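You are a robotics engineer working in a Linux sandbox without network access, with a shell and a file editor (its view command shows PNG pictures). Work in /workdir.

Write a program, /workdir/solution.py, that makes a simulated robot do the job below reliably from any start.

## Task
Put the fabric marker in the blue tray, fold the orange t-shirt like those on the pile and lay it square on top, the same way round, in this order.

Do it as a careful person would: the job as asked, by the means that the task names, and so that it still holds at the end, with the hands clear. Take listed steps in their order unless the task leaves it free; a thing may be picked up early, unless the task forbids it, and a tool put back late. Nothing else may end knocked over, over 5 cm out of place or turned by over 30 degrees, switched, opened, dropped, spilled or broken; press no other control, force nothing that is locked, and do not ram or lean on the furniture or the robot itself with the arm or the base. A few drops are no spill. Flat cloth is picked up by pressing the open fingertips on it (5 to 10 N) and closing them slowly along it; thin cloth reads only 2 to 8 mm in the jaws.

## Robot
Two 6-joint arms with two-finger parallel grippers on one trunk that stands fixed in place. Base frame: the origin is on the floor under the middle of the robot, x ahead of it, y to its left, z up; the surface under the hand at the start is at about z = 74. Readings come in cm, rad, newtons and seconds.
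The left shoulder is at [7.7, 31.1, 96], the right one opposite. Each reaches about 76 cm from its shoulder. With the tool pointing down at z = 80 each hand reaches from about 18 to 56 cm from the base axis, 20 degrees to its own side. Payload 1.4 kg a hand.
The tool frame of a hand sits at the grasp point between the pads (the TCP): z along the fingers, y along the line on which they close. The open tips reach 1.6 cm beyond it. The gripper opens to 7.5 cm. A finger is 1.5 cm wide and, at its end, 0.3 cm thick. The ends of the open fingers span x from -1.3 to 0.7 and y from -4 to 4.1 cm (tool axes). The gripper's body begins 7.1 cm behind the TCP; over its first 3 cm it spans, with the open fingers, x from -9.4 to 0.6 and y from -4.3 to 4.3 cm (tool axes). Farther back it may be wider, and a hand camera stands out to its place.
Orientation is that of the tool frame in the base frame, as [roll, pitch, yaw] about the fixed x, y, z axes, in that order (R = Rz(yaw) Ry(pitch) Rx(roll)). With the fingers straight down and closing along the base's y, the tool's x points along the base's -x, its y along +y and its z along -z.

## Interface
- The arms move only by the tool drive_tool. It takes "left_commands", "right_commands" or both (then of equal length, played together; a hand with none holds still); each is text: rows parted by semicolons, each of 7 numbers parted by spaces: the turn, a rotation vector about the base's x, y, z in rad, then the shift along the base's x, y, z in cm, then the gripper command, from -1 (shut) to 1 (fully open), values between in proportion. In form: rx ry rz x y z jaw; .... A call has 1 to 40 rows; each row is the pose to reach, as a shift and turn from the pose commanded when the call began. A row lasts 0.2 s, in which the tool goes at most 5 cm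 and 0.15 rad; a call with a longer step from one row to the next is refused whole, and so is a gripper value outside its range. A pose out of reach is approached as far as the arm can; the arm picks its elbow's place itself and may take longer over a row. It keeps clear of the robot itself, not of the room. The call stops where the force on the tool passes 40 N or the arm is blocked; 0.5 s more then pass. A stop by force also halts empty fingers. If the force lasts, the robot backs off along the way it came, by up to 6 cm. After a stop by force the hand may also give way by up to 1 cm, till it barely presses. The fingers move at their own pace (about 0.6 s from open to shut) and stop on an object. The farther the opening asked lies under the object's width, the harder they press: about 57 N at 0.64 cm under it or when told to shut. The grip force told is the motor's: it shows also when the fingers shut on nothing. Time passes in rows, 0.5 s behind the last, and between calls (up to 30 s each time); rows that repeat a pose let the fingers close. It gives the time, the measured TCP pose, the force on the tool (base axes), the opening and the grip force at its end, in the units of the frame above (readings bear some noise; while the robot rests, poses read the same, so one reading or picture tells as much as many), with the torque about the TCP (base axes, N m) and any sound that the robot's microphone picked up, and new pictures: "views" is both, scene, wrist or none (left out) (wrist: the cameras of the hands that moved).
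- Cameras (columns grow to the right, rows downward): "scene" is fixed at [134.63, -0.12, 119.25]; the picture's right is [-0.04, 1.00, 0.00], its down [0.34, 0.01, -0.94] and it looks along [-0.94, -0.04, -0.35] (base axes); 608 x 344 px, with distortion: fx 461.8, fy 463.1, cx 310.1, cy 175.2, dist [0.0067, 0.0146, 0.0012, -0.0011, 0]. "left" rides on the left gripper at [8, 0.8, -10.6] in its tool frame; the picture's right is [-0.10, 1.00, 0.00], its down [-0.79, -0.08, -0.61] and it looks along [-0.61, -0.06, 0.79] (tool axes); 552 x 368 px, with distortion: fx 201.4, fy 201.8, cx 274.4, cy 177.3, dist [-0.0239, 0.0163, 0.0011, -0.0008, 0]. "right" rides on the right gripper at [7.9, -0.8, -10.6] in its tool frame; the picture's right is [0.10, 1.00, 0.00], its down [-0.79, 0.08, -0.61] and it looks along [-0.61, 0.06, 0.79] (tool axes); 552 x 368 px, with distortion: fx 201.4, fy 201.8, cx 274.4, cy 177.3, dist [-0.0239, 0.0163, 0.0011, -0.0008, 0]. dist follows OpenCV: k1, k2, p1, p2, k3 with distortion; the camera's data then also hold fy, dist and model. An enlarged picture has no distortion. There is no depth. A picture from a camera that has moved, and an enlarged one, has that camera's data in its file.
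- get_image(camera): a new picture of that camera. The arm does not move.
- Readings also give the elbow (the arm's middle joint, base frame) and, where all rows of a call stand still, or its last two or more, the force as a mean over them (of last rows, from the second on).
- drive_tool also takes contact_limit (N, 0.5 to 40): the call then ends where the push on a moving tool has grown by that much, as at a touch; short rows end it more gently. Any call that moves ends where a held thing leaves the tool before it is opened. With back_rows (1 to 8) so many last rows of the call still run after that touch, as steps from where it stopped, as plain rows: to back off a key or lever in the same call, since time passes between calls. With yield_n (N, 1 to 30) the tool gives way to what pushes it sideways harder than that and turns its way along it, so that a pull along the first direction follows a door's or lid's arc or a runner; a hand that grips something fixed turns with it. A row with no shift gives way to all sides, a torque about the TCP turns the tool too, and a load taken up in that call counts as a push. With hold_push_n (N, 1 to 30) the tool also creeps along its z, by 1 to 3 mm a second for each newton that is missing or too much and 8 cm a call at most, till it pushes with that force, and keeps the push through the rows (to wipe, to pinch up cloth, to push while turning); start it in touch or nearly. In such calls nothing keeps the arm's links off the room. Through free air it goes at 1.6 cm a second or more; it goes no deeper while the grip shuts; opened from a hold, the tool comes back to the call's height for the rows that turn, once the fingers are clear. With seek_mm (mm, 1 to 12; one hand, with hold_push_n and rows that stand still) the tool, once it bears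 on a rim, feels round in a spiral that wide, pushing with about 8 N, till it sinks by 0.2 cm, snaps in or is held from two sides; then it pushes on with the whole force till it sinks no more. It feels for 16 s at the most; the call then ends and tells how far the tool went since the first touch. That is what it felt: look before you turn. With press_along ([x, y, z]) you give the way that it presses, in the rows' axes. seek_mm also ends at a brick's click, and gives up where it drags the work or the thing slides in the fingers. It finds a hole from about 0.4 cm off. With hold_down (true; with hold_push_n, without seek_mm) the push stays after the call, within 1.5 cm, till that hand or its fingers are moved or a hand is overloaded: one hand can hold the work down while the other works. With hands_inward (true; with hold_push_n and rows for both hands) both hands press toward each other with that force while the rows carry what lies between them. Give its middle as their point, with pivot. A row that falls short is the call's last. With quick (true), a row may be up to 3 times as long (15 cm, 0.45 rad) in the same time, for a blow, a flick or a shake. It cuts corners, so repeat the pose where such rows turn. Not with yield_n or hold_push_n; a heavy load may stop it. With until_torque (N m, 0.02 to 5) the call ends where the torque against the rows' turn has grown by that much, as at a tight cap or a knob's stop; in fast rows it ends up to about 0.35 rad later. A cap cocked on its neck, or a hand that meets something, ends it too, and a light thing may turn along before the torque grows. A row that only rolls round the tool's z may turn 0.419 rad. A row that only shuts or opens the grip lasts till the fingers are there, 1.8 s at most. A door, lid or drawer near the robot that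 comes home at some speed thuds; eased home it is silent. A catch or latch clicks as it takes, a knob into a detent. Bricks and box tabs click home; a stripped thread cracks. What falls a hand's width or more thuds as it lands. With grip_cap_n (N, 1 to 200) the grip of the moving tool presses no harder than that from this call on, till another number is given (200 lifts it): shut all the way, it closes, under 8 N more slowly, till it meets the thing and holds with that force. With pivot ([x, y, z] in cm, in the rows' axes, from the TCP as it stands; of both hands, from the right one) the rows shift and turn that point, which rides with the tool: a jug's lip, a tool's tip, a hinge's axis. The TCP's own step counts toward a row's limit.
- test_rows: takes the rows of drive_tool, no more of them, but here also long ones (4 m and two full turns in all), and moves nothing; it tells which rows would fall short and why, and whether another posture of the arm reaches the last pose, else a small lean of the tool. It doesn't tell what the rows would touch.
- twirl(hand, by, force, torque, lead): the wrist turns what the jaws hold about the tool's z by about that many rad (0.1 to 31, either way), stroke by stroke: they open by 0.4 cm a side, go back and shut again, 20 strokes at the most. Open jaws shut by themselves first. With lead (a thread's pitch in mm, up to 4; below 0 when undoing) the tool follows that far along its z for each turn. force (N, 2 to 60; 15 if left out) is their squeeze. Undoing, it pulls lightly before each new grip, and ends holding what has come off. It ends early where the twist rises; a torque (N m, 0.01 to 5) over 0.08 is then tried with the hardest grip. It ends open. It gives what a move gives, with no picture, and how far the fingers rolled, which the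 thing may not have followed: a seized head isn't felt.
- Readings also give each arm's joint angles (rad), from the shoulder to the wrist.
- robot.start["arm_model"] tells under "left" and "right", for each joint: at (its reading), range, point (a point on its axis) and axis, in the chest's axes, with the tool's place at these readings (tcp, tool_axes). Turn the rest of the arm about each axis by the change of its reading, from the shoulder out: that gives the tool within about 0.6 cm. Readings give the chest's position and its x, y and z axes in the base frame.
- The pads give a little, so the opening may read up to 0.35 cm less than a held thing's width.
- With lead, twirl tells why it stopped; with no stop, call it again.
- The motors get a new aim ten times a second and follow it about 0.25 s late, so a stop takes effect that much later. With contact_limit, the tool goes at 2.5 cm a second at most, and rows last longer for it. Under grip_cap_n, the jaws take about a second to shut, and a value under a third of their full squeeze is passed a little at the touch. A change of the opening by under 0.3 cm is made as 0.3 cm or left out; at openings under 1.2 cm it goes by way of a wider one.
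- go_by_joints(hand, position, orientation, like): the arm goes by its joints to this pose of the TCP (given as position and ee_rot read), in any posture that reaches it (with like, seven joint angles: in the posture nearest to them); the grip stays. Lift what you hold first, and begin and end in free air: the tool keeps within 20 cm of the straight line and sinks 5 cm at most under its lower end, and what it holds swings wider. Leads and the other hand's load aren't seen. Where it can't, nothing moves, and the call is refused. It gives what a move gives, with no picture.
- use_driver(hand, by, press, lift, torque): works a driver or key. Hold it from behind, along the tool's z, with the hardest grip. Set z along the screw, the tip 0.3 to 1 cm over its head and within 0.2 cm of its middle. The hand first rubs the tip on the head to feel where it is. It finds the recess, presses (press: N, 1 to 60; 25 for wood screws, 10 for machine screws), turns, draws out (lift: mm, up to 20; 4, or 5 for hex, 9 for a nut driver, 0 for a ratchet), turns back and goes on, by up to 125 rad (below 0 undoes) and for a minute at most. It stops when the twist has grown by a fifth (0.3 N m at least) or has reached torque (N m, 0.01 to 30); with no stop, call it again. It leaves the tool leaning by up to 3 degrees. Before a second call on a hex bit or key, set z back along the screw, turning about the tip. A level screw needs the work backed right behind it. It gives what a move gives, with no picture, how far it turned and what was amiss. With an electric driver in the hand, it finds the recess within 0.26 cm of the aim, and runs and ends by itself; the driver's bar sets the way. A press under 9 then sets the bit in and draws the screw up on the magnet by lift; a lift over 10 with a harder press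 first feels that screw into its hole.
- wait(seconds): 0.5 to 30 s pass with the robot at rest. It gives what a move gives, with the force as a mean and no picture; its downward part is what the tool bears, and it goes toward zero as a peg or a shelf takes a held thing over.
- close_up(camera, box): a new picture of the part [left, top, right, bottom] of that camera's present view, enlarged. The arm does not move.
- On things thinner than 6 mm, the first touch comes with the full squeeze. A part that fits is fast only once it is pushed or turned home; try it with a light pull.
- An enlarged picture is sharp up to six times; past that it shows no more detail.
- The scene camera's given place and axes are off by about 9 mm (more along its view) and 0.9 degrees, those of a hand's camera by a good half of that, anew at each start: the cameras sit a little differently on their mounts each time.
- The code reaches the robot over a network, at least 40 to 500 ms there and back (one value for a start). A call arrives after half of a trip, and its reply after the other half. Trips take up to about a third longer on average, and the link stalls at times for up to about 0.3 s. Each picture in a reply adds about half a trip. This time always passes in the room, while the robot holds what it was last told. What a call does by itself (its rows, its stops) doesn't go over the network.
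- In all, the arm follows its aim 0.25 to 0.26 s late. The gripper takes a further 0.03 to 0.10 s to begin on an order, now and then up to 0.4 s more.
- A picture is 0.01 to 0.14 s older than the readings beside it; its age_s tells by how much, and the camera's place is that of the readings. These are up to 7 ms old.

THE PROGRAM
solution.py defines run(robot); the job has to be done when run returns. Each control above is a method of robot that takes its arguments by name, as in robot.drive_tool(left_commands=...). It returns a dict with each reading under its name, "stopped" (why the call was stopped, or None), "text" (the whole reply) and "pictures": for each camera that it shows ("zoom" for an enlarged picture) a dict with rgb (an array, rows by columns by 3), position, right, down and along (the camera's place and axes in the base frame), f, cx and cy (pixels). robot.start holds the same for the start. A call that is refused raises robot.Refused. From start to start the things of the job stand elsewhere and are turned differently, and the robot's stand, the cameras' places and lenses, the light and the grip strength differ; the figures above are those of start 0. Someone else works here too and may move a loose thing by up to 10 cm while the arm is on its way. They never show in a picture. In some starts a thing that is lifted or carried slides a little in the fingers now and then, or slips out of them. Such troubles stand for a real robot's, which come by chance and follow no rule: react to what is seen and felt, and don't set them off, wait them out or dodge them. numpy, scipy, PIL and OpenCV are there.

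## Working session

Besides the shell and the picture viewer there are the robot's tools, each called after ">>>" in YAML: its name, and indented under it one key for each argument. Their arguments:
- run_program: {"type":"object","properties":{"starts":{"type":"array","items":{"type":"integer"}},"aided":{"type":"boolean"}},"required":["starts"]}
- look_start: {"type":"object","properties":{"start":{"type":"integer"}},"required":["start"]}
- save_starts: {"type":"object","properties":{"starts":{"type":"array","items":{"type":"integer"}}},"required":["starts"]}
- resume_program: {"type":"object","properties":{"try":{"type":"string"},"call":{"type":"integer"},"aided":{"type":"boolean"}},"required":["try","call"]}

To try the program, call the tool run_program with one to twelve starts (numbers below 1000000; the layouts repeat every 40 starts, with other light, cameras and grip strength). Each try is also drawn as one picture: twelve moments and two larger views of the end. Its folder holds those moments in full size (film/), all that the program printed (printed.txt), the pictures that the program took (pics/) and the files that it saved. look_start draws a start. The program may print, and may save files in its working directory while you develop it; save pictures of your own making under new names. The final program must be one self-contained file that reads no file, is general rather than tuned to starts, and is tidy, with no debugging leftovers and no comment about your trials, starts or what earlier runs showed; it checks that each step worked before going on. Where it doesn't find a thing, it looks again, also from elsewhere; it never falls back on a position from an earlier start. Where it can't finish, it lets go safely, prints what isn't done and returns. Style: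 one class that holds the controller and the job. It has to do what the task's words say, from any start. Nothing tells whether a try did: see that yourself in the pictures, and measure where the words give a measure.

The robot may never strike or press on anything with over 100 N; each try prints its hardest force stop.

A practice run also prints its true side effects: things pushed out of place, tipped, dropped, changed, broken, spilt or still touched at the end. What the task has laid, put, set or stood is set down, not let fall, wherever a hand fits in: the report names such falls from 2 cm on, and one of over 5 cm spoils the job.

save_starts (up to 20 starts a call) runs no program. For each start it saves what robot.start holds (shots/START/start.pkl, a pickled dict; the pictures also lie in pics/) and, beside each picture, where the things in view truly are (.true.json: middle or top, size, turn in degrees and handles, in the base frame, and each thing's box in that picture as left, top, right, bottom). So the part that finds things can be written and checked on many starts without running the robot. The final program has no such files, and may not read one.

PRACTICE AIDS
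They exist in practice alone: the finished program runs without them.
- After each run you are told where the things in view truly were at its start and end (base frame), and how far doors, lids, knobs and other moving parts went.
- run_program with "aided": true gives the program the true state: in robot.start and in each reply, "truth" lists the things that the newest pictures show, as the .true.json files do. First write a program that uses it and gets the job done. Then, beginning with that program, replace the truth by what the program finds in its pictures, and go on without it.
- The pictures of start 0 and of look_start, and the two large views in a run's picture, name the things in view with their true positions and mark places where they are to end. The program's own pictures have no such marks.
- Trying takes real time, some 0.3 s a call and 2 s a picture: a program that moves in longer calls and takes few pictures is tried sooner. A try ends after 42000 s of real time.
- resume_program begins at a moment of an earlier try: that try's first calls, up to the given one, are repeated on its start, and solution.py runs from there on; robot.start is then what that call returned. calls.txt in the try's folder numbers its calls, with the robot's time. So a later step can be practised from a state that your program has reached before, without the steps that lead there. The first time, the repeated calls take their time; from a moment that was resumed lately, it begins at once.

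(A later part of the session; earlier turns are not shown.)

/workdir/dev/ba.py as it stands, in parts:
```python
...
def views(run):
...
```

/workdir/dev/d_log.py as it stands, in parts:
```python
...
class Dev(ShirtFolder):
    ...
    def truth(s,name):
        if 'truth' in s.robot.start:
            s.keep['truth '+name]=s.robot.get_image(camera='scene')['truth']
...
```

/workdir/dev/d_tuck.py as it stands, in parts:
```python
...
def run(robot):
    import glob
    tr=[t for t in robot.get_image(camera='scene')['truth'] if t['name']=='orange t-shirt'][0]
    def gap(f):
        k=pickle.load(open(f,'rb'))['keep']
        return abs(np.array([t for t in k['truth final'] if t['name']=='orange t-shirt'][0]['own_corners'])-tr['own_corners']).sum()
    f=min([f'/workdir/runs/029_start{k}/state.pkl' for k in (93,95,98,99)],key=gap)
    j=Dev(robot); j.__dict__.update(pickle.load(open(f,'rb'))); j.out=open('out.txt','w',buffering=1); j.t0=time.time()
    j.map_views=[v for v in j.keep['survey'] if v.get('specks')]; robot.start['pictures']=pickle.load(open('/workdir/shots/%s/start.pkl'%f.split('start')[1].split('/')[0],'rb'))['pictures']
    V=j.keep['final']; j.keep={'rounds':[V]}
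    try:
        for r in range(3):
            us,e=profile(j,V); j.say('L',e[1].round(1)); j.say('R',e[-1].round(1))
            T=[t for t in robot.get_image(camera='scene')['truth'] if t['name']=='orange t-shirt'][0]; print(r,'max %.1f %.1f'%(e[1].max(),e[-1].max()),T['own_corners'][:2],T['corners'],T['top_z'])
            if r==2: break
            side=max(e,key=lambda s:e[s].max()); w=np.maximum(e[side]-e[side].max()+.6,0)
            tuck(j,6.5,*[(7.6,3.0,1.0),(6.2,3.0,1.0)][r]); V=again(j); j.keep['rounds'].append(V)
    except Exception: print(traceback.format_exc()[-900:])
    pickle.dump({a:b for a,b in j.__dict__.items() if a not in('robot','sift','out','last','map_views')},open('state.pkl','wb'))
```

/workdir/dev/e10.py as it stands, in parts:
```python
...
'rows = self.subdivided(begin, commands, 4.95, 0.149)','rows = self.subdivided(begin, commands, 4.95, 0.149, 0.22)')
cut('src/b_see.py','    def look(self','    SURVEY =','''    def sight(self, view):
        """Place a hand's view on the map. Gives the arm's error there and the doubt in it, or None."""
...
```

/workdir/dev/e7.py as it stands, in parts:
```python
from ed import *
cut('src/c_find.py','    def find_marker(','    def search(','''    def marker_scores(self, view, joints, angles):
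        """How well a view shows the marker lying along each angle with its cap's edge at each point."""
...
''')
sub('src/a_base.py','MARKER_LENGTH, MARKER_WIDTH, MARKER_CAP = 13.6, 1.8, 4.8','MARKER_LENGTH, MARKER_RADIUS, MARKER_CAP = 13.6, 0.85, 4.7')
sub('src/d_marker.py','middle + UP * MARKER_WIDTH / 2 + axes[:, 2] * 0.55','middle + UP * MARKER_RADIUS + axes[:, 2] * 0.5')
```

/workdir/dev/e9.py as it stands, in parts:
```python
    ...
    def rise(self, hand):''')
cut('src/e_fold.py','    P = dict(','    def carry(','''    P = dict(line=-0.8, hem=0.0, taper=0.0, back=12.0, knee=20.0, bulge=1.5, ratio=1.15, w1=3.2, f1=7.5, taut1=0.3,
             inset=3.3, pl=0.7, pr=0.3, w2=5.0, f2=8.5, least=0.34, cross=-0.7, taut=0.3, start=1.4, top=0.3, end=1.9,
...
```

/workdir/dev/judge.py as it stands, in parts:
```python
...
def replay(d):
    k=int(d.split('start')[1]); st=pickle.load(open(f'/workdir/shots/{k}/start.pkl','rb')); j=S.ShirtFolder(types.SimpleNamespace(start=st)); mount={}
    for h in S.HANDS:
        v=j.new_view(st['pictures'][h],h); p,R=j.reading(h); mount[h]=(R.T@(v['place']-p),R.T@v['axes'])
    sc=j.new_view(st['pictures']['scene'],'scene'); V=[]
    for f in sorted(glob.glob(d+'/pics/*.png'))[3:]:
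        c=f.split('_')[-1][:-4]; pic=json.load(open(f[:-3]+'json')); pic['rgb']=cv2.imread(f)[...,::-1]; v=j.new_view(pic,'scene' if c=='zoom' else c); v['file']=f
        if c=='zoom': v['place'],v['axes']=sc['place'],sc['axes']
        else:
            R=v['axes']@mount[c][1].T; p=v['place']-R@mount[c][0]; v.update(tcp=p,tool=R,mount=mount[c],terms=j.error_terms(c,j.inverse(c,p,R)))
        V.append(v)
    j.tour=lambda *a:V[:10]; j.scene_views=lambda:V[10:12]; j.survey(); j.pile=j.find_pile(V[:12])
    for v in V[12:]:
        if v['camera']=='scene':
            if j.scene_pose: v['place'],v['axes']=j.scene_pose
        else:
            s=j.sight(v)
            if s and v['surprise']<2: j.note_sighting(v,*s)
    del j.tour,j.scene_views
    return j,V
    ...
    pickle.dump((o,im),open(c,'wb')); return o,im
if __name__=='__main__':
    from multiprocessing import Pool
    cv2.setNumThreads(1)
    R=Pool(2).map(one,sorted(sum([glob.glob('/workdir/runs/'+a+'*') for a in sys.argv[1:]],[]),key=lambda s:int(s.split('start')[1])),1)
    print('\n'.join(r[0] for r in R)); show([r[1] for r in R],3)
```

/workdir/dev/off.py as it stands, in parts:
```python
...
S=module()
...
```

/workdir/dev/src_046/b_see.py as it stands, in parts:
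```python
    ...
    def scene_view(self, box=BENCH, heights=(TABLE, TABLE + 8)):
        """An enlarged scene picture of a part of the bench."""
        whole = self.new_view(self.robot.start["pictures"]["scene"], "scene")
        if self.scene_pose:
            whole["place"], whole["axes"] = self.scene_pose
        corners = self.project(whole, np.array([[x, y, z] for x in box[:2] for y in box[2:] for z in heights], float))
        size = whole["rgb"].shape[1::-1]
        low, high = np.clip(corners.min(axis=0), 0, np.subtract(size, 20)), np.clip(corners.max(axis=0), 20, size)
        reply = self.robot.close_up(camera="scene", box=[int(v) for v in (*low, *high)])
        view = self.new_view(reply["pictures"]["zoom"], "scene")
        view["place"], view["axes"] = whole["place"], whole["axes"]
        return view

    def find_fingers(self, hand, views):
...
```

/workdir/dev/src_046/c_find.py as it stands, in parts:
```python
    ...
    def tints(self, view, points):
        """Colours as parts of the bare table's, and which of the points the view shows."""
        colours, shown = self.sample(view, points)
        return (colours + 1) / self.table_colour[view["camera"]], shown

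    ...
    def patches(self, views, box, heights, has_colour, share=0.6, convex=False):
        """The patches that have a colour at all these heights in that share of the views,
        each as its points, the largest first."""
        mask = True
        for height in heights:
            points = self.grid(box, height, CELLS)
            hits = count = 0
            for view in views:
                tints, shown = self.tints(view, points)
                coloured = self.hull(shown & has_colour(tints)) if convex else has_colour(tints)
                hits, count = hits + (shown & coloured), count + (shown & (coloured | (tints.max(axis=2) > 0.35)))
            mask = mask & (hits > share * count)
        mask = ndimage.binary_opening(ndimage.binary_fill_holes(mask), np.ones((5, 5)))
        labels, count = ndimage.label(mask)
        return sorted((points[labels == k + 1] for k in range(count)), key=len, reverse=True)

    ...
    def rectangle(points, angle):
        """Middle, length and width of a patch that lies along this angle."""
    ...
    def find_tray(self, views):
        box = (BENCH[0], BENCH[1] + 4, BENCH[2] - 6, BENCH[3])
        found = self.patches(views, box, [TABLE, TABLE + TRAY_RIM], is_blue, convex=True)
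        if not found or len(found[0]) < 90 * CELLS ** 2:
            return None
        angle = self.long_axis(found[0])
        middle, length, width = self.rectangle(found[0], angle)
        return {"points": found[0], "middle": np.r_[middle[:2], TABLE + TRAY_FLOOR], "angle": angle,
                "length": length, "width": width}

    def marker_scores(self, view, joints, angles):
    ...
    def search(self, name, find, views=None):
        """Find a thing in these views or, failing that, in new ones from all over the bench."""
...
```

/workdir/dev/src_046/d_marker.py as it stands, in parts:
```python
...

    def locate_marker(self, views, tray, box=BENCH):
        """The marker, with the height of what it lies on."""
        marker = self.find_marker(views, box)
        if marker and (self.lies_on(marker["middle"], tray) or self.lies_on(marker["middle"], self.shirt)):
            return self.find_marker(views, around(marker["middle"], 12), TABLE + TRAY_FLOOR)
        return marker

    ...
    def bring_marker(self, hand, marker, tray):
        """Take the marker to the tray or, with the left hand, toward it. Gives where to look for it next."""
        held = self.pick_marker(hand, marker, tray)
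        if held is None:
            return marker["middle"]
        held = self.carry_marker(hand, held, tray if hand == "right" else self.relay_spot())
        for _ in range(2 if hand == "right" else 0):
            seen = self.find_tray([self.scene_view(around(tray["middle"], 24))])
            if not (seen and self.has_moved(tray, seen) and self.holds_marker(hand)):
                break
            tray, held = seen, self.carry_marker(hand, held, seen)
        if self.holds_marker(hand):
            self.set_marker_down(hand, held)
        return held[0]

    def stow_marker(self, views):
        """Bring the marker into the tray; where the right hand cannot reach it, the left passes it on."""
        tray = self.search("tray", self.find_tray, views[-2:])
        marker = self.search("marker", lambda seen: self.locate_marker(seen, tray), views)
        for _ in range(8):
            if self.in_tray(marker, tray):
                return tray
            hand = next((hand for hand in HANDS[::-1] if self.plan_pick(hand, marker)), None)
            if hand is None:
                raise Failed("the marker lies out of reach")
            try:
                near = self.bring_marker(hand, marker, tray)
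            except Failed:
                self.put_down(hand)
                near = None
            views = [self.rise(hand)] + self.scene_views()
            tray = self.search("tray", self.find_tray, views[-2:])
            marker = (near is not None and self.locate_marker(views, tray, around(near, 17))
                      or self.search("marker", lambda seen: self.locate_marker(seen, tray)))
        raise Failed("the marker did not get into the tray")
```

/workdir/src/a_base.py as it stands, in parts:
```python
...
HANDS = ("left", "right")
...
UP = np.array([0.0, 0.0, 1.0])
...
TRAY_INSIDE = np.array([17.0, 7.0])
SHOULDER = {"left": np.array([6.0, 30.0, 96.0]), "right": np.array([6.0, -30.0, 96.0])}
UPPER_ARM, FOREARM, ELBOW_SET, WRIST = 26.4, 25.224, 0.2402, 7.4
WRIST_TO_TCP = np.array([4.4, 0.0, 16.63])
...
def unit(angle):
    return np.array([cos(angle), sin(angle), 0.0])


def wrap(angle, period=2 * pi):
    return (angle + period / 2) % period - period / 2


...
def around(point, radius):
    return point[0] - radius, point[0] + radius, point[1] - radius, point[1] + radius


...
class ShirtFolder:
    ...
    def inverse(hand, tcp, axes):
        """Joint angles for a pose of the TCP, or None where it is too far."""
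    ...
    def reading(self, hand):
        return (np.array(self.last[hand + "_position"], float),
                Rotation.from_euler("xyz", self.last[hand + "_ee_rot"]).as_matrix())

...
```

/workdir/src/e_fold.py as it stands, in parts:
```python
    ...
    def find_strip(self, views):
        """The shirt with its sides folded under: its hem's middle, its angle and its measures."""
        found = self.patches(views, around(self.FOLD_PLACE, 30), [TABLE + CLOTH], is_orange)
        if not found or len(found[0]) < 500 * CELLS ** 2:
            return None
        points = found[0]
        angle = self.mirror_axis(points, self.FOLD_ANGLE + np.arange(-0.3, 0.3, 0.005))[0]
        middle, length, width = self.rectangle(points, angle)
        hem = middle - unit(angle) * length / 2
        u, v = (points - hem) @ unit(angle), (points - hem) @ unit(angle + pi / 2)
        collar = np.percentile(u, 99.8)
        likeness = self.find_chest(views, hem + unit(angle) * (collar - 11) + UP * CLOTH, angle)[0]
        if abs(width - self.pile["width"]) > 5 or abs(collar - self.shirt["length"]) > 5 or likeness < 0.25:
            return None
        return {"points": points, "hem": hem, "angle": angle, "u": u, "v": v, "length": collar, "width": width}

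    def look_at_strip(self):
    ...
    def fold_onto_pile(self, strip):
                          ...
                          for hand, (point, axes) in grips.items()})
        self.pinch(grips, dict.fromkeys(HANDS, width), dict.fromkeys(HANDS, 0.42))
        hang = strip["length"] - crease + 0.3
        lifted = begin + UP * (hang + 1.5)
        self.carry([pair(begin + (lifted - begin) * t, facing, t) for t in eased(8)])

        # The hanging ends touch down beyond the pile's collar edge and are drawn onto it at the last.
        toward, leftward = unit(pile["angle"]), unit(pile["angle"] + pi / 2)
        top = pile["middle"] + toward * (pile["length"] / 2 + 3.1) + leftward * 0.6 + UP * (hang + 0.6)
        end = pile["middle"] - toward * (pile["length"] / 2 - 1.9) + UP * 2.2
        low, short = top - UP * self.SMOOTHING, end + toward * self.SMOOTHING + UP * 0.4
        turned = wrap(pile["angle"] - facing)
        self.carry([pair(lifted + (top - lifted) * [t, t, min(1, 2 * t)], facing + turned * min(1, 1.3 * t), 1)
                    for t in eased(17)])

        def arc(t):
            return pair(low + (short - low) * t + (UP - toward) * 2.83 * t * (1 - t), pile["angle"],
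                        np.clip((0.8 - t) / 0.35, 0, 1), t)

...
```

```bash
cd /workdir; python3 - <<'E'
import re
def sub(f,a,b):
    s=open(f).read(); assert s.count(a)==1,(f,a,s.count(a)); open(f,'w').write(s.replace(a,b))
sub('src/a_base.py','''UPPER_ARM, FOREARM,''','''BEAM = np.array([[-15.0, -42.0, 78.5], [16.5, 42.0, 87.0]])      # corners of the trunk's part that bears the arms
UPPER_ARM, FOREARM,''')
sub('src/b_see.py','''        view["place"], view["axes"] = whole["place"], whole["axes"]
        return view
''','''        view.update(place=whole["place"], axes=whole["axes"], arms=[*map(self.arm_points, HANDS)])
        return view

    def arm_points(self, hand):
        """Points along an arm as it stands now."""
        tcp, axes = self.reading(hand)
        chain = [SHOULDER[hand] - UP * 10, SHOULDER[hand], self.last[hand + "_elbow"], tcp - axes @ WRIST_TO_TCP, tcp]
        return np.linspace(chain[:-1], chain[1:], 5).reshape(-1, 3)

    @staticmethod
    def behind_robot(view, points):
        """Which of a grid of points the trunk or an arm may hide in a scene view."""
        rays = points - view["place"]
        near, far = np.sort((BEAM - view["place"])[:, None, None] / (rays + 1e-9), axis=0)
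        hidden = np.maximum(near.max(axis=2), 0) < np.minimum(far.min(axis=2), 1)
        lengths = np.linalg.norm(rays, axis=2)
        for part in np.concatenate(view["arms"]) - view["place"]:
            along = rays @ part / lengths
            hidden |= (along < lengths) & (part @ part - along ** 2 < 7 ** 2)
        return hidden
''')
sub('src/c_find.py','''                hits, count = hits + (shown & coloured), count + (shown & (coloured | (tints.max(axis=2) > 0.35)))
''','''                other = tints.max(axis=2) > 0.35
                if view["camera"] == "scene":
                    other &= ~self.behind_robot(view, points)
                hits, count = hits + (shown & coloured), count + (shown & (coloured | other))
''')
sub('src/c_find.py','''        middle, length, width = self.rectangle(points, angle)
        return {"points": points, "middle": np.r_[middle[:2], top], "angle": wrap(angle),
                "length": length, "width": width}

    def find_tray(self, views):
''','''        middle, length, width = self.rectangle(points, angle)
        if length < 0.45 * self.shirt["length"] or width < 0.7 * length:
            return None
        return {"points": points, "middle": np.r_[middle[:2], top], "angle": wrap(angle),
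                "length": length, "width": width}

    def find_tray(self, views, partly=False):
        """The tray, if the views show all of it or a part will do."""
''')
sub('src/c_find.py','''        middle, length, width = self.rectangle(found[0], angle)
''','''        middle, length, width = self.rectangle(found[0], angle)
        if not partly and (TRAY_INSIDE + 0.7 > (length, width)).any():
            return None
''')
sub('src/d_marker.py','''self.find_tray([self.scene_view(around(tray["middle"], 24))])''','''self.find_tray([self.scene_view(around(tray["middle"], 24))], partly=True)''')
sub('src/d_marker.py','''        tray = self.search("tray", self.find_tray, views[-2:])
        marker = self.search(''','''        tray = self.find_tray(views[-2:]) or self.search("tray", self.find_tray, views)
        marker = self.search(''')
sub('src/e_fold.py','''        top = pile["middle"] + toward * (pile["length"] / 2 + 3.1) + leftward * 0.6 + UP * (hang + 0.6)
        end = pile["middle"] - toward * (pile["length"] / 2 - 1.9) + UP * 2.2
''','''        top = pile["middle"] + toward * (pile["length"] / 2 + 3.1) + leftward * 1.1 + UP * (hang + 0.6)
        end = pile["middle"] - toward * (pile["length"] / 2 - 1.9) + leftward * 0.5 + UP * 2.2
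''')
sub('dev/judge.py',"""        if c=='zoom': v['place'],v['axes']=sc['place'],sc['axes']
""","""        if c=='zoom':
            v['place'],v['axes']=sc['place'],sc['axes']; v['arms']=[]
            for h in S.HANDS:
                o=[x for x in V if x['camera']==h][-1]; q=j.inverse(h,o['tcp'],o['tool']); sh=S.SHOULDER[h]
                el=sh+S.unit(q[0])*(2+S.UPPER_ARM*np.sin(q[1]))+S.UP*S.UPPER_ARM*np.cos(q[1]); ch=[sh-S.UP*10,sh,el,o['tcp']-o['tool']@S.WRIST_TO_TCP,o['tcp']]
                v['arms'].append(np.linspace(ch[:-1],ch[1:],5).reshape(-1,3))
""")
E
cat > dev/fx.py <<'E'
"""pile and tray by replay, with and without the robot's shadow"""
from judge import *
def one(d):
    j,V=replay(d); k=int(d.split('start')[1]); T=truth(k); o=os.path.basename(d)+' cam'+str(np.round(V[10]['place']))
    f=lambda p:'none' if not p else '%s %.1fx%.1f a%.2f'%(np.round(p['middle'][:2],1),p['length'],p['width'],p['angle'])
    o+=' shirtL %.1f'%j.shirt['length']+' pile '+f(j.pile)+' | tray scene '+f(j.find_tray(V[10:12],True))+(' whole' if j.find_tray(V[10:12]) else ' PART')+' all '+f(j.find_tray(V[:12]))
    return o
if __name__=='__main__':
    from multiprocessing import Pool
    cv2.setNumThreads(1)
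    ds=[d for d in sorted(sum([glob.glob('/workdir/runs/'+a+'*') for a in sys.argv[1:]],[]),key=lambda s:int(s.split('start')[1])) if os.path.exists('/workdir/shots/%s/start.pkl'%d.split('start')[1])]
    for r in Pool(2).imap(one,ds): print(r,flush=True)
E
cd dev; export OMP_NUM_THREADS=1 OPENBLAS_NUM_THREADS=1; time python3 fx.py 053 047; ls ../runs | cut -c1-3 | uniq -c | tail -15 | tr '\n' ' '; head -5 ../runs/053_start169/calls.txt | cut -c1-300
```

```text
047_start122 cam[128. -33. 113.] shirtL 44.0 pile [ 30.7 -37.4] 21.6x18.0 a0.12 | tray scene [ 63.9 -37.3] 20.0x9.4 a1.52 whole all [ 64.3 -37.4] 19.1x9.1 a1.51
047_start123 cam[128. -12. 124.] shirtL 43.8 pile [ 32.  -32.3] 21.2x18.5 a0.00 | tray scene [ 61.8 -40.6] 20.0x9.4 a2.00 whole all [ 62.2 -40.4] 18.3x9.4 a2.00
047_start124 cam[128.  -3. 122.] shirtL 43.7 pile [ 28.4 -36.8] 21.8x18.0 a0.02 | tray scene [ 60.8 -39.8] 19.9x9.2 a2.18 whole all [ 61.  -39.7] 18.5x8.9 a2.17
047_start127 cam[ 96. -83. 107.] shirtL 44.1 pile [ 28.4 -37. ] 21.6x18.3 a-0.01 | tray scene [ 52.2 -39.8] 19.2x9.6 a1.82 whole all [ 52.7 -39.7] 19.7x9.6 a1.83
047_start134 cam[162.  -8. 128.] shirtL 44.1 pile [ 31.5 -36.9] 21.7x17.9 a0.07 | tray scene [ 59.  -36.7] 19.9x9.3 a1.98 whole all [ 59.5 -36.7] 18.9x9.5 a1.95
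047_start135 cam[110.  47. 114.] shirtL 43.8 pile [ 31.6 -31.6] 21.7x18.5 a0.11 | tray scene [ 59.8 -40.3] 19.2x9.9 a1.15 whole all [ 60.  -40.3] 19.2x9.4 a1.13
047_start137 cam[134.  26. 105.] shirtL 44.1 pile [ 29.7 -37.7] 21.2x18.0 a0.05 | tray scene [ 51.2 -42.3] 19.1x9.4 a1.62 whole all [ 51.8 -42.2] 19.0x9.5 a1.62
047_start145 cam[106.  58. 117.] shirtL 44.0 pile [ 30.4 -38.1] 21.7x18.2 a-0.03 | tray scene [ 54.8 -43.4] 19.0x9.2 a1.57 whole all [ 55.3 -43.3] 18.8x9.2 a1.57
047_start146 cam[126. -14. 121.] shirtL 43.9 pile [ 31.  -37.5] 21.4x17.8 a0.03 | tray scene [ 57.8 -37.3] 19.8x9.4 a1.70 whole all none
047_start151 cam[119. -43. 127.] shirtL 43.8 pile [ 31.3 -37.6] 21.8x17.8 a0.02 | tray scene [ 61.1 -38.6] 20.0x9.4 a1.45 whole all [ 61.5 -38.8] 18.6x9.0 a1.45
047_start155 cam[154. -62. 118.] shirtL 44.0 pile [ 29.8 -35.9] 22.9x18.0 a0.00 | tray scene [ 64.1 -36.8] 19.3x9.4 a1.85 whole all [ 64.6 -36.9] 18.8x9.3 a1.84
047_start157 cam[167.  22. 124.] shirtL 43.9 pile [ 30.4 -36.3] 21.8x18.1 a0.18 | tray scene [ 64.  -38.5] 18.9x9.2 a1.34 whole all [ 64.4 -38.6] 18.9x9.1 a1.33
053_start160 cam[134. -20. 113.] shirtL 43.8 pile [ 30.4 -32.6] 21.5x17.9 a0.05 | tray scene [ 64.1 -37.5] 19.9x9.2 a1.89 whole all [ 64.5 -37.4] 18.4x9.2 a1.89
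053_start162 cam[132.   6. 127.] shirtL 44.0 pile [ 31.  -37.5] 21.6x17.9 a0.12 | tray scene [ 64.2 -37.6] 19.3x9.4 a1.52 whole all [ 64.6 -37.6] 18.7x8.9 a1.50
053_start163 cam[-11.  69. 109.] shirtL 43.8 pile [ 31.5 -32.8] 21.6x18.4 a-0.02 | tray scene [ 61.9 -40.9] 18.1x9.0 a2.03 whole all [ 61.7 -41.3] 18.6x9.4 a1.99
053_start164 cam[133.   6. 120.] shirtL 43.8 pile [ 28.3 -36.7] 21.5x17.9 a0.00 | tray scene [ 60.5 -39.7] 20.1x9.3 a2.18 whole all [ 60.8 -39.6] 18.4x8.9 a2.18
053_start165 cam[127.  24. 119.] shirtL 43.9 pile [ 30.6 -31.7] 21.6x18.5 a-0.05 | tray scene [ 54.  -35.6] 19.0x9.4 a1.46 whole all [ 54.5 -35.3] 18.4x9.3 a1.47
053_start166 cam[127.  28. 115.] shirtL 44.1 pile [ 30.3 -34.6] 21.7x18.1 a0.09 | tray scene [ 56.5 -39.2] 19.3x9.4 a1.89 whole all [ 56.9 -39.2] 19.1x9.4 a1.88
053_start167 cam[130.  -9. 124.] shirtL 44.2 pile [ 28.2 -37. ] 21.8x18.1 a-0.03 | tray scene [ 52. -40.] 20.2x9.5 a1.82 whole all [ 52.5 -40.1] 19.3x9.6 a1.83
053_start169 cam[125. -19. 126.] shirtL 44.1 pile [ 31.6 -33.6] 21.6x18.1 a0.09 | tray scene [ 60.3 -38.6] 20.1x9.5 a1.76 whole all [ 60.7 -38.8] 18.8x9.4 a1.75
053_start175 cam[ 92.  60. 123.] shirtL 43.7 pile [ 31.7 -31.3] 21.7x18.5 a0.11 | tray scene [ 60.1 -40.2] 19.2x9.9 a1.15 whole all [ 60.1 -40.1] 19.2x9.2 a1.14
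053_start176 cam[149. -46. 143.] shirtL 43.8 pile [ 31.  -35.3] 21.6x18.1 a0.11 | tray scene [ 58.5 -38.4] 19.5x9.2 a1.57 whole all [ 59.  -38.7] 18.3x9.1 a1.60
053_start177 cam[130.  36. 117.] shirtL 44.1 pile [ 29.4 -37.9] 21.2x18.1 a0.04 | tray scene [ 50.8 -42.3] 19.1x9.4 a1.63 whole all [ 51.2 -42.1] 18.8x9.4 a1.62
053_start191 cam[130.  12. 118.] shirtL 44.0 pile [ 32.4 -37.2] 21.8x18.0 a0.03 | tray scene [ 62.2 -38.3] 19.2x9.4 a1.45 whole all [ 62.6 -38.3] 19.2x9.4 a1.45
     12 035       8 037      12 039       3 040       2 041       2 042       2 043       2 044      12 046      12 047      12 049      12 050       3 051       2 052      12 053 1 4.3 s drive_tool
2 4.5 s get_image
3 4.7 s get_image
4 9.4 s drive_tool
5 9.6 s get_image
real	2m57.486s
user	5m37.271s
sys	0m0.765s
```

```bash
cd /workdir/dev; export OMP_NUM_THREADS=1 OPENBLAS_NUM_THREADS=1; cat > t146.py <<'E'
from judge import *
j,V=replay('/workdir/runs/047_start146')
p=j.find_tray(V[:12],True); print({k:v for k,v in p.items() if k!='points'})
for v in V[:12]:
    p=j.find_tray([v],True); print(os.path.basename(v['file']),p and {k:np.round(v,1) for k,v in p.items() if k!='points'})
E
python3 t146.py; cat ../runs/047_start146/printed.txt; cat mkpb.py; cat pbtab.py
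```

```text
{'middle': array([ 58.01, -36.59,  74.4 ]), 'angle': np.float64(1.6951513272827368), 'length': np.float64(17.67688017588638), 'width': np.float64(9.30453561948547)}
002_left.png None
003_right.png {'middle': array([ 57.9, -35.7,  74.4]), 'angle': np.float64(1.7), 'length': np.float64(16.7), 'width': np.float64(9.4)}
006_left.png None
007_right.png {'middle': array([ 58.1, -37.1,  74.4]), 'angle': np.float64(1.7), 'length': np.float64(19.4), 'width': np.float64(9.4)}
009_left.png {'middle': array([ 58. , -36.9,  74.4]), 'angle': np.float64(1.7), 'length': np.float64(16.9), 'width': np.float64(9.2)}
010_right.png None
013_left.png None
014_right.png {'middle': array([ 57.8, -34.4,  74.4]), 'angle': np.float64(1.7), 'length': np.float64(13.1), 'width': np.float64(9.0)}
016_left.png None
017_right.png None
018_zoom.png {'middle': array([ 57.8, -37.3,  74.4]), 'angle': np.float64(1.7), 'length': np.float64(19.8), 'width': np.float64(9.4)}
019_zoom.png None
Done: the marker is in the tray and the t-shirt lies folded on the pile.
"""mkpb.py : dev build whose fold takes parameters from VAR, keyed by the start's readings"""
import pickle,sys,glob,numpy as np
def build(variants,extra=''):
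    src=''.join(open(f).read() for f in sorted(glob.glob('/workdir/src/*.py')))
    def sub(a,b):
        nonlocal src
        assert src.count(a)==1,a
        src=src.replace(a,b)
    sub('    PRESS = 8.5 ','    LIFT=8; LAY=8; DROP=3; START=3.1; CROSS=0.5; SHIFT=0.6; GAPE=5.0; RPITCH=0.42\n    PRESS = 8.5 ')
    sub('/ 2 - 0.5\n        edges','/ 2 - self.CROSS\n        edges')
    sub('facing, t) for t in eased(8)])','facing, t) for t in eased(self.LIFT)])')
    sub('/ 2 + 3.1) + leftward * 0.6','/ 2 + self.START) + leftward * self.SHIFT')
    sub('pile["angle"], 1) for t in eased(3)]','pile["angle"], 1) for t in eased(self.DROP)]')
    sub('arc(0.9 * t) for t in eased(8)','arc(0.9 * t) for t in eased(self.LAY)')
    sub('facing), 5.0','facing), self.GAPE'); sub('"right": 0.42}','"right": self.RPITCH}')
    keys={}
    for k in variants:
        st=pickle.load(open(f'/workdir/shots/{k}/start.pkl','rb')); keys[k]=[*st['left_position'],*st['right_position'],*st['pictures']['scene']['position']]
    tail=f"\nKEYS={ {k:[float(x) for x in v] for k,v in keys.items()} }\nVAR={variants}\n"+'''def which(robot):
    s=robot.start; v=np.array([*s["left_position"],*s["right_position"],*s["pictures"]["scene"]["position"]])
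    return min(KEYS,key=lambda k:np.abs(v-KEYS[k]).sum())
'''
    log=open('/workdir/dev/d_log.py').read().replace('SHOTS={3:24,6:14,7:17}','SHOTS={}')
    open('/workdir/solution.py','w').write(src+log+extra+tail); compile(src+log+extra+tail,'s','exec')
def pb(starts,F,sign=1):
    g=np.array([1,1,-1,1,1,1,-1,-1,-1,1,-1]); M=np.array([np.roll(g,i) for i in range(11)]+[-np.ones(11,int)])*sign
    return {k:{a:b for f,m in zip(F,row) for a,b in f[int(m>0)].items()} for k,row in zip(starts,M)}
"""pbtab.py prefix...: outline metrics of dev runs with their parameters, and main effects"""
from hang import *
from off import show
import glob,os
def one(d):
    c='/tmp/p_'+os.path.basename(d)+'.pkl'
    if os.path.exists(c): return pickle.load(open(c,'rb'))
    r=os.path.basename(d); j=load(r); k=j.keep; var=eval(open(d+'/out.txt').readline().split(' ',2)[-1]) or {}
    if 'final' not in k: return r,var,None,None
    p=j.pile; t=S.unit(p['angle']); n=S.unit(p['angle']+np.pi/2); sc=9; F=k['final']
    pts=j.patches(F[:2],S.around(p['middle'],20),[p['middle'][2]+1.2],S.is_orange,0.85)[0]; u=(pts-p['middle'])@t; v=(pts-p['middle'])@n
    e=lambda a,b:(v[(u>a)&(u<b)].min(),v[(u>a)&(u<b)].max())
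    T=[x for x in k['truth final'] if x['name']=='orange t-shirt'][0]; P=max([x for x in k['truth final'] if x['name']=='folded orange t-shirt'],key=lambda t:t['centre'][2]); a=np.radians(P['yaw']+180)
    c4=(np.array(T['own_corners'])-P['centre'])@S.unit(a); s=k['strip']; w=[np.ptp(s['v'][abs(s['u']-x)<.5]) for x in (2,21,37)]
    TS=[x for x in k['truth strip'] if x['name']=='orange t-shirt'][0]; cs=(np.array(TS['own_corners'])-s['hem'])@S.unit(s['angle']+np.pi/2)
    m=dict(wh=w[0],wm=w[1],wc=w[2],sL=cs[0],sR=-cs[1],u0=u.min(),u1=u.max(),farR=-e(0,14)[0],farL=e(0,14)[1],farW=np.ptp(e(0,14)),hemL=c4[0],hemR=-c4[1],top=T['top_z']-80)
    b=plane(j,F[0],p['middle']+S.UP*1.6+t*.5,t,n,(-16,16),(-14,14),sc); cv2.rectangle(b,(int((14-9.45)*sc),int((16-11.45)*sc)),(int((14+9.45)*sc),int((16+11.45)*sc)),(0,255,0),1)
    cv2.putText(b,r,(4,16),0,.5,(255,255,0),1); pickle.dump((r,var,m,b),open(c,'wb')); return r,var,m,b
if __name__=='__main__':
    R=[one(d) for d in sorted(sum((glob.glob(f'/workdir/runs/{a}*') for a in sys.argv[1:] if a[0]!='-'),[]))]
    last=[a for a in sys.argv[1:] if a[0]!='-'][-1]; R=[x for x in R if x[2] or print(x[0],'no final',x[1])]
    print(' '*9,' '.join(a.rjust(5) for a in R[0][2]),'|',' '.join(a[:5].rjust(5) for a in R[-1][1]))
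    for r,var,m,b in R:
        if r.startswith(last): print(r[:3],r[9:].ljust(5),' '.join('%5.1f'%x for x in m.values()),'|',' '.join('%5s'%x for x in var.values()))
    G=[x for x in R if '-'+x[0][9:] not in sys.argv]
    Y=np.array([list(x[2].values()) for x in G]); print('mean'.ljust(9),' '.join('%5.1f'%x for x in Y.mean(0))); print('sd'.ljust(9),' '.join('%5.1f'%x for x in Y.std(0)))
    for f in R[-1][1]:
        X=np.array([x[1].get(f,np.nan) for x in G],float); ok=~np.isnan(X); hi=X>np.nanmean(X)
        if f not in('SHIFT','START') and np.ptp(X[ok])>0: print(f[:9].ljust(9),' '.join('%+5.1f'%x for x in Y[hi&ok].mean(0)-Y[~hi&ok].mean(0)))
    show([x[3] for x in R if x[0].startswith(last)],6)
```

```bash
cd /workdir/runs; for r in 039 046 047 049 050 053; do for d in ${r}_*; do echo -n "$d $(wc -l < $d/calls.txt) "; grep -i -m3 'pinch' $d/printed.txt | cut -c1-120 | tr '\n' '|'; echo; done; done
```

```text
039_start200 85 
039_start201 89 
039_start202 85 
039_start203 95 
039_start204 85 
039_start205 85 
039_start206 85 
039_start207 85 
039_start208 85 
039_start209 85 
039_start210 89 
039_start211 85 
046_start212 86 
046_start213 86 
046_start214 86 
046_start215 88 
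046_start216 86 
046_start217 87 
046_start218 87 
046_start219 87 
046_start220 87 
046_start221 86 
046_start222 86 
046_start243 92 
047_start122 85 
047_start123 104 
047_start124 84 
047_start127 88 
047_start134 84 
047_start135 84 
047_start137 84 
047_start145 85 
047_start146 88 
047_start151 85 
047_start155 88 
047_start157 84 
049_start122 91 
049_start123 93 
049_start124 86 
049_start127 86 
049_start134 90 
049_start135 92 
049_start137 92 
049_start145 87 
049_start146 86 
049_start151 97 
049_start155 86 
049_start157 86 
050_start122 88 
050_start123 91 
050_start127 87 
050_start134 91 
050_start135 94 
050_start137 87 
050_start145 88 
050_start146 91 
050_start151 88 
050_start157 87 
050_start203 92 
050_start243 117 
053_start160 85 
053_start162 86 
053_start163 92 
053_start164 89 
053_start165 86 
053_start166 89 
053_start167 85 
053_start169 89 
053_start175 85 
053_start176 85 
053_start177 85 
053_start191 86 
```

```bash
cd /workdir; python3 - <<'E'
def sub(f,a,b):
    s=open(f).read(); assert s.count(a)==1,(f,a,s.count(a)); open(f,'w').write(s.replace(a,b))
sub('src/c_find.py','''    def find_tray(self, views, partly=False):
        """The tray, if the views show all of it or a part will do."""
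''','''    def find_tray(self, views):
''')
sub('src/c_find.py','''        if not partly and (TRAY_INSIDE + 0.7 > (length, width)).any():
            return None
''','')
sub('src/d_marker.py',''', partly=True)''',')')
sub('src/d_marker.py','''        tray = self.find_tray(views[-2:]) or self.search("tray", self.find_tray, views)
''','''        tray = self.locate_tray(views[-2:])
''')
sub('src/d_marker.py','''            tray = self.search("tray", self.find_tray, views[-2:])
''','''            tray = self.locate_tray(views[-2:])
''')
sub('src/d_marker.py','''    def locate_marker(self''','''    def locate_tray(self, views):
        """The tray in these views or, unless they show all of it, in new ones from all cameras."""
        tray = self.find_tray(views)
        whole = tray and (TRAY_INSIDE + 0.7 < (tray["length"], tray["width"])).all()
        return tray if whole else self.search("tray", self.find_tray)

    def locate_marker(self''')
sub('dev/fx.py',"f(j.find_tray(V[10:12],True))+(' whole' if j.find_tray(V[10:12]) else ' PART')","f(j.find_tray(V[10:12]))")
E
cat dev/d_log.py; cat runs/050_start134/out.txt | cut -c1-220 | head -70
```

```text
# ================= development wrapper =================
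import pickle,time,traceback
np.set_printoptions(precision=2,suppress=True,linewidth=220)
class Dev(ShirtFolder):
    def say(s,*a): print(*a,file=s.out)
    def move(s,step,push,**paths):
        import sys
        f=sys._getframe(1); names=[]
        while f and len(names)<2:
            if f.f_code.co_name not in('must_move','move','carry') or 0: names.append(f.f_code.co_name+':%d'%f.f_lineno)
            f=f.f_back
        ok=super().move(step,push,**paths); r=s.last
        o='%s t=%.1f real=%.0f'%(names[0],r['t'],time.time()-s.t0)
        for h in paths:
            p,R=s.true_pose(h); g=s.goal[h]
            o+=' | %s %s d%s a%.0f w%.2f Fz%.0f'%(h[0],p.round(1),(p-g[0]).round(1),np.degrees(np.linalg.norm(turn_vector(R@g[1].T))),s.opening(h),r[h+'_force'][2])
        if not ok: o+=' STOP '+str(r['stopped'])[:40]+'..'+str(r['stopped'])[-260:]+str([k[:5]+str(v) for k,v in r.items() if 'reach' in k])
        for k in r:
            if 'sound' in k: o+=' [%s: %s]'%(k,r[k])
        s.say(' '.join(o.split())); return ok
    def carry(s,poses):
        try: super().carry(poses)
        finally:
            s.n+=1
            if s.n in SHOTS:
                c=(s.goal['left'][0]+s.goal['right'][0])/2
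                s.keep.setdefault('shots',{})[s.n]=s.scene_view(around(c,SHOTS[s.n]),(TABLE,c[2]+4))
    def note(s,name,x):
        s.say('  >',name,x if not isinstance(x,dict) else {k:(np.round(v,2).tolist()) for k,v in x.items() if np.size(v)<5}); return x
    def search(s,name,find,views=None): return s.note(name,super().search(name,find,views))
    def plan_hold(s,*a):
        h=super().plan_hold(*a); s.say('  > hold',a[0],h and np.round(h,2)); return h
    def look_at_strip(s):
        st=super().look_at_strip(); s.keep['strip']=st; s.keep['stripviews']=s.keep['looks'][-2:]; s.truth('strip')
        s.say('  > edges',[(u,round(float(st['v'][abs(st['u']-u)<.5].min()),1),round(float(st['v'][abs(st['u']-u)<.5].max()),1)) for u in (2,10,21,30,38) if (abs(st['u']-u)<.5).any()]); return st
    def look_at_pile(s):
        v=super().look_at_pile(); s.keep['final']=v; s.truth('final'); return v
    def truth(s,name):
        if 'truth' in s.robot.start:
            s.keep['truth '+name]=s.robot.get_image(camera='scene')['truth']
    def sight(s,v):
        r=super().sight(v); s.say('  > sight',v['camera'],r and '%.1f'%v['surprise']); return r
    def look(s,h):
        v=super().look(h); s.keep.setdefault('looks',[]).append(v); return v
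    def scene_view(s,*a):
        v=super().scene_view(*a); s.keep.setdefault('zooms',[]).append(v); return v
    def survey(s):
        v=super().survey(); s.keep['survey']=v; return v
SHOTS={3:24,6:14,7:17}
def run(robot):
    j=Dev(robot); j.out=open('out.txt','w',buffering=1); j.t0=time.time(); j.n=0; j.keep={}
    k=which(robot); j.__dict__.update(VAR.get(k,{})); j.say('layout',k,VAR.get(k))
    try: (WORK(j) if 'WORK' in globals() else j.run())
    except Exception: j.say(traceback.format_exc()[-900:])
    j.out.close()
    pickle.dump({a:b for a,b in j.__dict__.items() if a not in('robot','sift','out','last','map_views')},open('state.pkl','wb'))
layout 134 {'LAID_STRETCH': 0.7, 'RPITCH': 0.3, 'LEAST_SPACING': 11.2}
tour:694 t=4.3 real=11 | l [33. 38. 98.] d[ 0. 0. -0.] a0 w7.50 Fz-1 | r [ 30.9 -27. 100. ] d[-0.1 0. 0. ] a3 w7.50 Fz-0
tour:694 t=9.2 real=29 | l [46.2 32. 96. ] d[ 0.2 0. -0. ] a2 w7.50 Fz-2 | r [ 49.1 -34.1 96. ] d[ 0.1 -0.1 0. ] a0 w7.50 Fz-1
tour:694 t=14.0 real=44 | l [43. 13.9 96.1] d[-0. -0.1 0.1] a1 w7.50 Fz-0 | r [ 42.1 -15.9 96. ] d[ 0.1 0.1 -0. ] a0 w7.50 Fz-0
tour:694 t=19.3 real=59 | l [30.9 14.1 94.9] d[-0.1 0.1 -0.1] a0 w7.50 Fz1 | r [ 29.8 -20.1 94.9] d[-0.2 -0.1 -0.1] a0 w7.50 Fz1
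rest:688 t=23.5 real=73 | l [27. 45.2 98.8] d[-0. 0.2 -0.2] a0 w7.50 Fz-1 | r [ 27.1 -45.1 99.1] d[ 0.1 -0.1 0.1] a0 w7.50 Fz-0
  > shirt {'hem': [19.98, -0.25, 74.23], 'angle': 0.07, 'length': 44.09, 'half_span': 25.59}
  > pile {'middle': [31.44, -36.95, 79.6], 'angle': 0.06, 'length': 21.83, 'width': 18.05}
  > tray {'middle': [58.99, -36.68, 74.4], 'angle': 1.98, 'length': 19.95, 'width': 9.31}
  > marker {'middle': [45.04, 34.66, 74.0], 'angle': 2.34, 'score': 1.21}
  > hold right None
  > hold left [-0.8  0.   0. ]
  > hold left [-0.8  0.   0. ]
pick_marker:1030 t=35.8 real=123 | l [44.8 34.6 82.3] d[-0.2 -0.1 -0.1] a0 w7.50 Fz0
  > sight left 0.1
pick_marker:1042 t=37.4 real=130 | l [45.1 35. 78.4] d[0.1 0.1 0. ] a0 w4.35 Fz0
lower:1054 t=39.8 real=136 | l [45. 34.8 74.4] d[-0.1 -0. 0. ] a0 w4.35 Fz0
pick_marker:1045 t=41.3 real=140 | l [45. 34.8 74.4] d[-0. -0. 0.] a0 w1.50 Fz2
pick_marker:1048 t=42.7 real=147 | l [45.2 34.8 78.5] d[ 0.1 -0. -0.1] a0 w1.50 Fz-1
  > hold left [1.2 0.  0. ]
carry_marker:1074 t=49.7 real=176 | l [27.9 25.9 78.5] d[-0.1 -0.1 -0.1] a0 w1.50 Fz-1
lower:1054 t=52.3 real=187 | l [27.7 26. 74.4] d[-0.3 0. -0.1] a1 w1.50 Fz0
set_marker_down:1083 t=54.4 real=193 | l [28.2 26. 78.5] d[ 0.2 -0. 0.1] a0 w2.59 Fz-1
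rise:1101 t=56.2 real=198 | l [28.1 26. 88.4] d[ 0.1 -0. 0. ] a0 w7.48 Fz-0
  > sight left 0.1
rise:1104 t=60.7 real=211 | l [26.9 45.2 99.1] d[-0.1 0.2 0.1] a0 w7.48 Fz-1
  > tray {'middle': [59.01, -36.69, 74.4], 'angle': 1.98, 'length': 19.99, 'width': 9.31}
  > hold right [1.22 0.5  0.  ]
  > hold right [1.22 0.5  0.  ]
pick_marker:1030 t=67.7 real=230 | r [26.3 22.3 81.6] d[-0.1 -0.1 0.2] a0 w7.50 Fz1
  > sight right 0.1
pick_marker:1042 t=69.4 real=236 | r [27.1 24.3 78. ] d[ 0.1 -0.1 0.1] a0 w4.42 Fz-0
lower:1054 t=71.9 real=243 | r [27.5 26.2 74.6] d[-0.2 0. 0.2] a0 w4.42 Fz4
pick_marker:1045 t=73.3 real=247 | r [27.6 26.2 74.6] d[-0.1 0.1 0.2] a0 w1.50 Fz2
pick_marker:1048 t=74.8 real=252 | r [27.6 26.1 77.6] d[-0.1 -0.1 -1. ] a1 w1.50 Fz-3
  > hold right [-1.17  0.5   0.  ]
carry_marker:1074 t=82.7 real=281 | r [ 59.2 -36.9 79.1] d[ 0.1 -0. 0.1] a0 w1.50 Fz-0
lower:1054 t=85.4 real=292 | r [ 58.9 -36.9 74.9] d[-0.2 -0. -0. ] a0 w1.50 Fz1
set_marker_down:1083 t=87.3 real=299 | r [ 57.8 -35. 77.4] d[-0.5 0.2 -0.9] a1 w2.59 Fz-1
rise:1101 t=89.2 real=304 | r [ 56.9 -32. 86.9] d[-0.2 0.1 -0.5] a0 w7.46 Fz0
  > sight right 0.2
rise:1104 t=93.8 real=315 | r [ 26.7 -44.9 98.7] d[-0.3 0.1 -0.3] a1 w7.46 Fz-0
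  > tray {'middle': [58.9, -36.7, 74.4], 'angle': 1.98, 'length': 19.96, 'width': 9.3}
grip_fold_line:1207 t=100.4 real=334 | l [60.6 10.2 83.3] d[-0.1 0.1 -0.1] a0 w3.24 Fz0 | r [25.5 -3.4 83. ] d[-0.1 -0.1 0. ] a0 w3.78 Fz1
  > sight left 0.4
  > sight right 0.2
grip_fold_line:1220 t=104.6 real=349 | l [60.7 10.1 76.3] d[-0.1 0. -0.1] a0 w3.24 Fz1 | r [21.7 7.4 77.1] d[-0.1 -0. 0. ] a0 w3.78 Fz0
pinch:1167 t=105.5 real=351 | l [60.7 10.1 76.3] d[-0.1 0. -0.1] a0 w3.24 Fz-0 | r [21.7 7.4 77.1] d[-0.1 -0. 0. ] a0 w3.78 Fz1
press:1161 t=115.3 real=735 | l [60.8 10.2 74.4] d[0. 0.1 0.3] a1 w0.39 Fz11 | r [22.2 7.8 74.7] d[0.4 0.3 0.1] a1 w0.24 Fz10
pinch:1174 t=117.1 real=851 | l [60.7 10.1 75. ] d[-0.1 0. -0.1] a1 w0.38 Fz-1 | r [22.1 7.7 75.5] d[ 0.3 0.3 -0.1] a0 w0.24 Fz-0
pinch:1178 t=118.5 real=925 | r [22. 7.8 77.5] d[ 0.1 0.3 -0.1] a0 w3.84 Fz-0
pinch:1167 t=119.4 real=958 | r [22.1 7.8 77.3] d[0.3 0.4 0.3] a1 w3.84 Fz1
press:1161 t=123.9 real=1140 | r [21.4 7.1 74.7] d[-0.4 -0.4 0. ] a1 w0.32 Fz14
pinch:1174 t=125.6 real=1217 | l [60.8 10.1 75.1] d[0. 0.1 0.1] a1 w0.38 Fz-1 | r [21.4 7.2 75.3] d[-0.5 -0.3 -0.4] a1 w0.32 Fz-0
grip_fold_line:1226 t=127.1 real=1276 | l [60.5 10.3 78.4] d[-0.2 0.2 -0.6] a1 w0.38 Fz-1 | r [21.8 4.7 78.6] d[-0.2 -0.3 -0.6] a1 w0.32 Fz-2
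fold_sides:1253 t=133.2 real=1471 | l [ 52.1 23.8 107.6] d[-0.3 -0.4 -0.7] a14 w0.38 Fz-1 | r [ 21.5 -2. 106.4] d[ 0.2 -0. -0.3] a29 w0.30 Fz-1
fold_sides:1257 t=138.7 real=1626 | l [63.3 10.6 92.6] d[-0.5 -0. -0.3] a21 w0.38 Fz-0 | r [ 32.8 -15.2 91. ] d[ 0.1 0.3 -0.3] a3 w0.30 Fz-0
fold_sides:1257 t=140.7 real=1683 | l [65.4 7.8 89.5] d[-0.6 -0.1 -0.2] a25 w0.38 Fz-2 | r [ 35.1 -18. 88. ] d[ 0.1 0.3 -0.1] a1 w0.30 Fz-1
fold_sides:1259 t=146.1 real=1876 | l [55. 20.2 77.8] d[-0.6 -0.1 -0.6] a1 w0.38 Fz-1 | r [25.6 -7. 77.9] d[ 0. 0.1 -0.2] a1 w0.30 Fz-1
fold_sides:1259 t=148.0 real=1954 | l [53.7 22.1 75.1] d[-0.2 -0.3 -0.2] a1 w0.38 Fz-1 | r [24.4 -4.9 75.4] d[0.3 0.4 0.1] a1 w0.30 Fz1
let_go:1193 t=149.9 real=2000 | l [53.1 23.6 84. ] d[ 0.1 0.1 -0.3] a0 w2.48 Fz-1 | r [23.2 -4.1 84. ] d[ 0.1 0.1 -0.3] a0 w2.50 Fz-0
look_at_strip:1284 t=154.4 real=2012 | l [30.4 15.7 96. ] d[ 0.1 -0. 0. ] a0 w7.50 Fz-0 | r [ 32.5 -28. 97.7] d[ 0.1 -0. 0.1] a5 w7.42 Fz-1
  > sight right 0.1
look_at_strip:1287 t=161.9 real=2032 | l [30.4 15.7 96.1] d[ 0.1 -0. 0.1] a0 w7.50 Fz-0 | r [ 52.6 -10.1 96.1] d[0.4 0.1 0.1] a12 w7.42 Fz0
  > sight left 0.2
  > sight right 0.3
  > evenly folded strip {'hem': [28.2, -11.82, 74.45], 'angle': 0.76, 'length': 43.67, 'width': 17.69}
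  > edges [(2, -8.6, 10.1), (10, -8.6, 8.4), (21, -8.9, 8.8), (30, -8.5, 8.5), (38, -7.9, 8.2)]
fold_onto_pile:1310 t=167.4 real=2052 | l [38.3 8.7 82.7] d[-0.2 0.2 -0.2] a1 w5.10 Fz1 | r [48.8 -2.9 82.9] d[-0. -0.1 -0. ] a0 w4.94 Fz-0
pinch:1167 t=169.3 real=2057 | l [40.1 7. 76.9] d[ 0.2 -0. 0. ] a0 w5.10 Fz0 | r [47.3 -1.4 76.8] d[-0.2 -0.1 -0.1] a0 w4.94 Fz0
```

```bash
cd /workdir/runs; python3 - <<'E'
import glob,re,os
rows=[]
for f in sorted(glob.glob('*/out.txt')):
    L=open(f).read().split('\n')
    i=next((k for k,l in enumerate(L) if l.startswith('fold_sides')),None)
    if i is None: continue
    pr=[l for l in L[:i] if l.startswith('press')]
    if not pr: continue
    w=[re.search(r'\| r .*? w([\d.]+) Fz(-?\d+)',l) for l in pr]
    d=[re.search(r'\| r .*? d\[(.*?)\]',l) for l in pr]
    e=next((l for l in L[i:] if 'edges' in l),'')
    e=re.findall(r'\((\d+), (-?[\d.]+), (-?[\d.]+)\)',e)
    rows.append((float(w[0][1]),os.path.dirname(f),' '.join(x[1]+'/F'+x[2] for x in w if x),d[0][1],' '.join('%.1f'%(float(c)-float(b)) for a,b,c in e)))
print(len(rows))
import collections
print(sorted(collections.Counter(r[0] for r in rows).items()))
for r in sorted(rows):
    if r[0]<=0.29 and r[1]>'026': print(*r[1:],sep=' | ')
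E
```

```text
67
[(0.24, 1), (0.26, 4), (0.27, 4), (0.28, 2), (0.29, 6), (0.3, 3), (0.31, 1), (0.32, 2), (0.33, 1), (0.35, 4), (0.36, 7), (0.37, 4), (0.38, 11), (0.39, 3), (0.4, 4), (0.41, 3), (0.42, 2), (0.43, 2), (0.44, 2), (0.45, 1)]
050_start134 | 0.24/F10 0.32/F14 | 0.4 0.3 0.1 | 18.7 17.0 17.7 17.0 16.1
037_start93 | 0.26/F11 0.44/F12 | -0.4 -0.3 0.  | 16.3 15.8 17.0 16.9 15.7
039_start203 | 0.26/F10 0.46/F11 |  0. -0.1 -0.3 | 17.0 16.7 18.7 19.6 20.3
039_start210 | 0.26/F10 0.53/F12 | -0.2 -0.2 0.  | 16.3 17.0 17.2 16.9 16.1
049_start135 | 0.26/F11 0.49/F12 | -0.1 -0.1 -0.2 | 17.3 17.9 18.4 18.4 18.0
029_start97 | 0.27/F11 0.42/F12 | -0.3 -0.2 0.2 | 17.0 16.8 16.6 16.6 16.0
029_start99 | 0.27/F10 0.51/F11 | -0.2 -0.3 -0.2 | 16.2 15.7 17.2 17.1 16.4
039_start201 | 0.27/F11 0.42/F14 | 0.3 0.3 0.1 | 16.7 16.1 16.3 15.6 14.7
050_start146 | 0.27/F10 0.54/F13 | 0.1 0. 0.  | 16.3 16.7 16.8 16.6 16.1
039_start209 | 0.28/F12 | 0.2 0.4 0.1 | 18.2 17.0 17.4 17.1 16.7
049_start124 | 0.28/F9 |  0.7 -0.1 -0.1 | 17.3 16.5 17.9 17.5 16.6
039_start204 | 0.29/F10 | -0.1 -0. 0.  | 18.2 17.1 17.5 17.1 16.7
046_start218 | 0.29/F10 | -0.4 -0.4 -0.1 | 17.0 16.3 16.6 17.0 15.6
046_start221 | 0.29/F10 |  0.2 0. -0.  | 17.0 16.8 17.7 17.4 16.6
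049_start122 | 0.29/F12 0.44/F12 | -0.3 -0.1 0.1 | 17.1 15.8 16.4 16.7 16.0
050_start127 | 0.29/F9 | -0.5 -0.6 -0.1 | 18.0 16.2 17.6 17.0 16.5
050_start157 | 0.29/F11 |  0.1 0.1 -0.2 | 17.2 16.3 17.3 17.0 16.6
```

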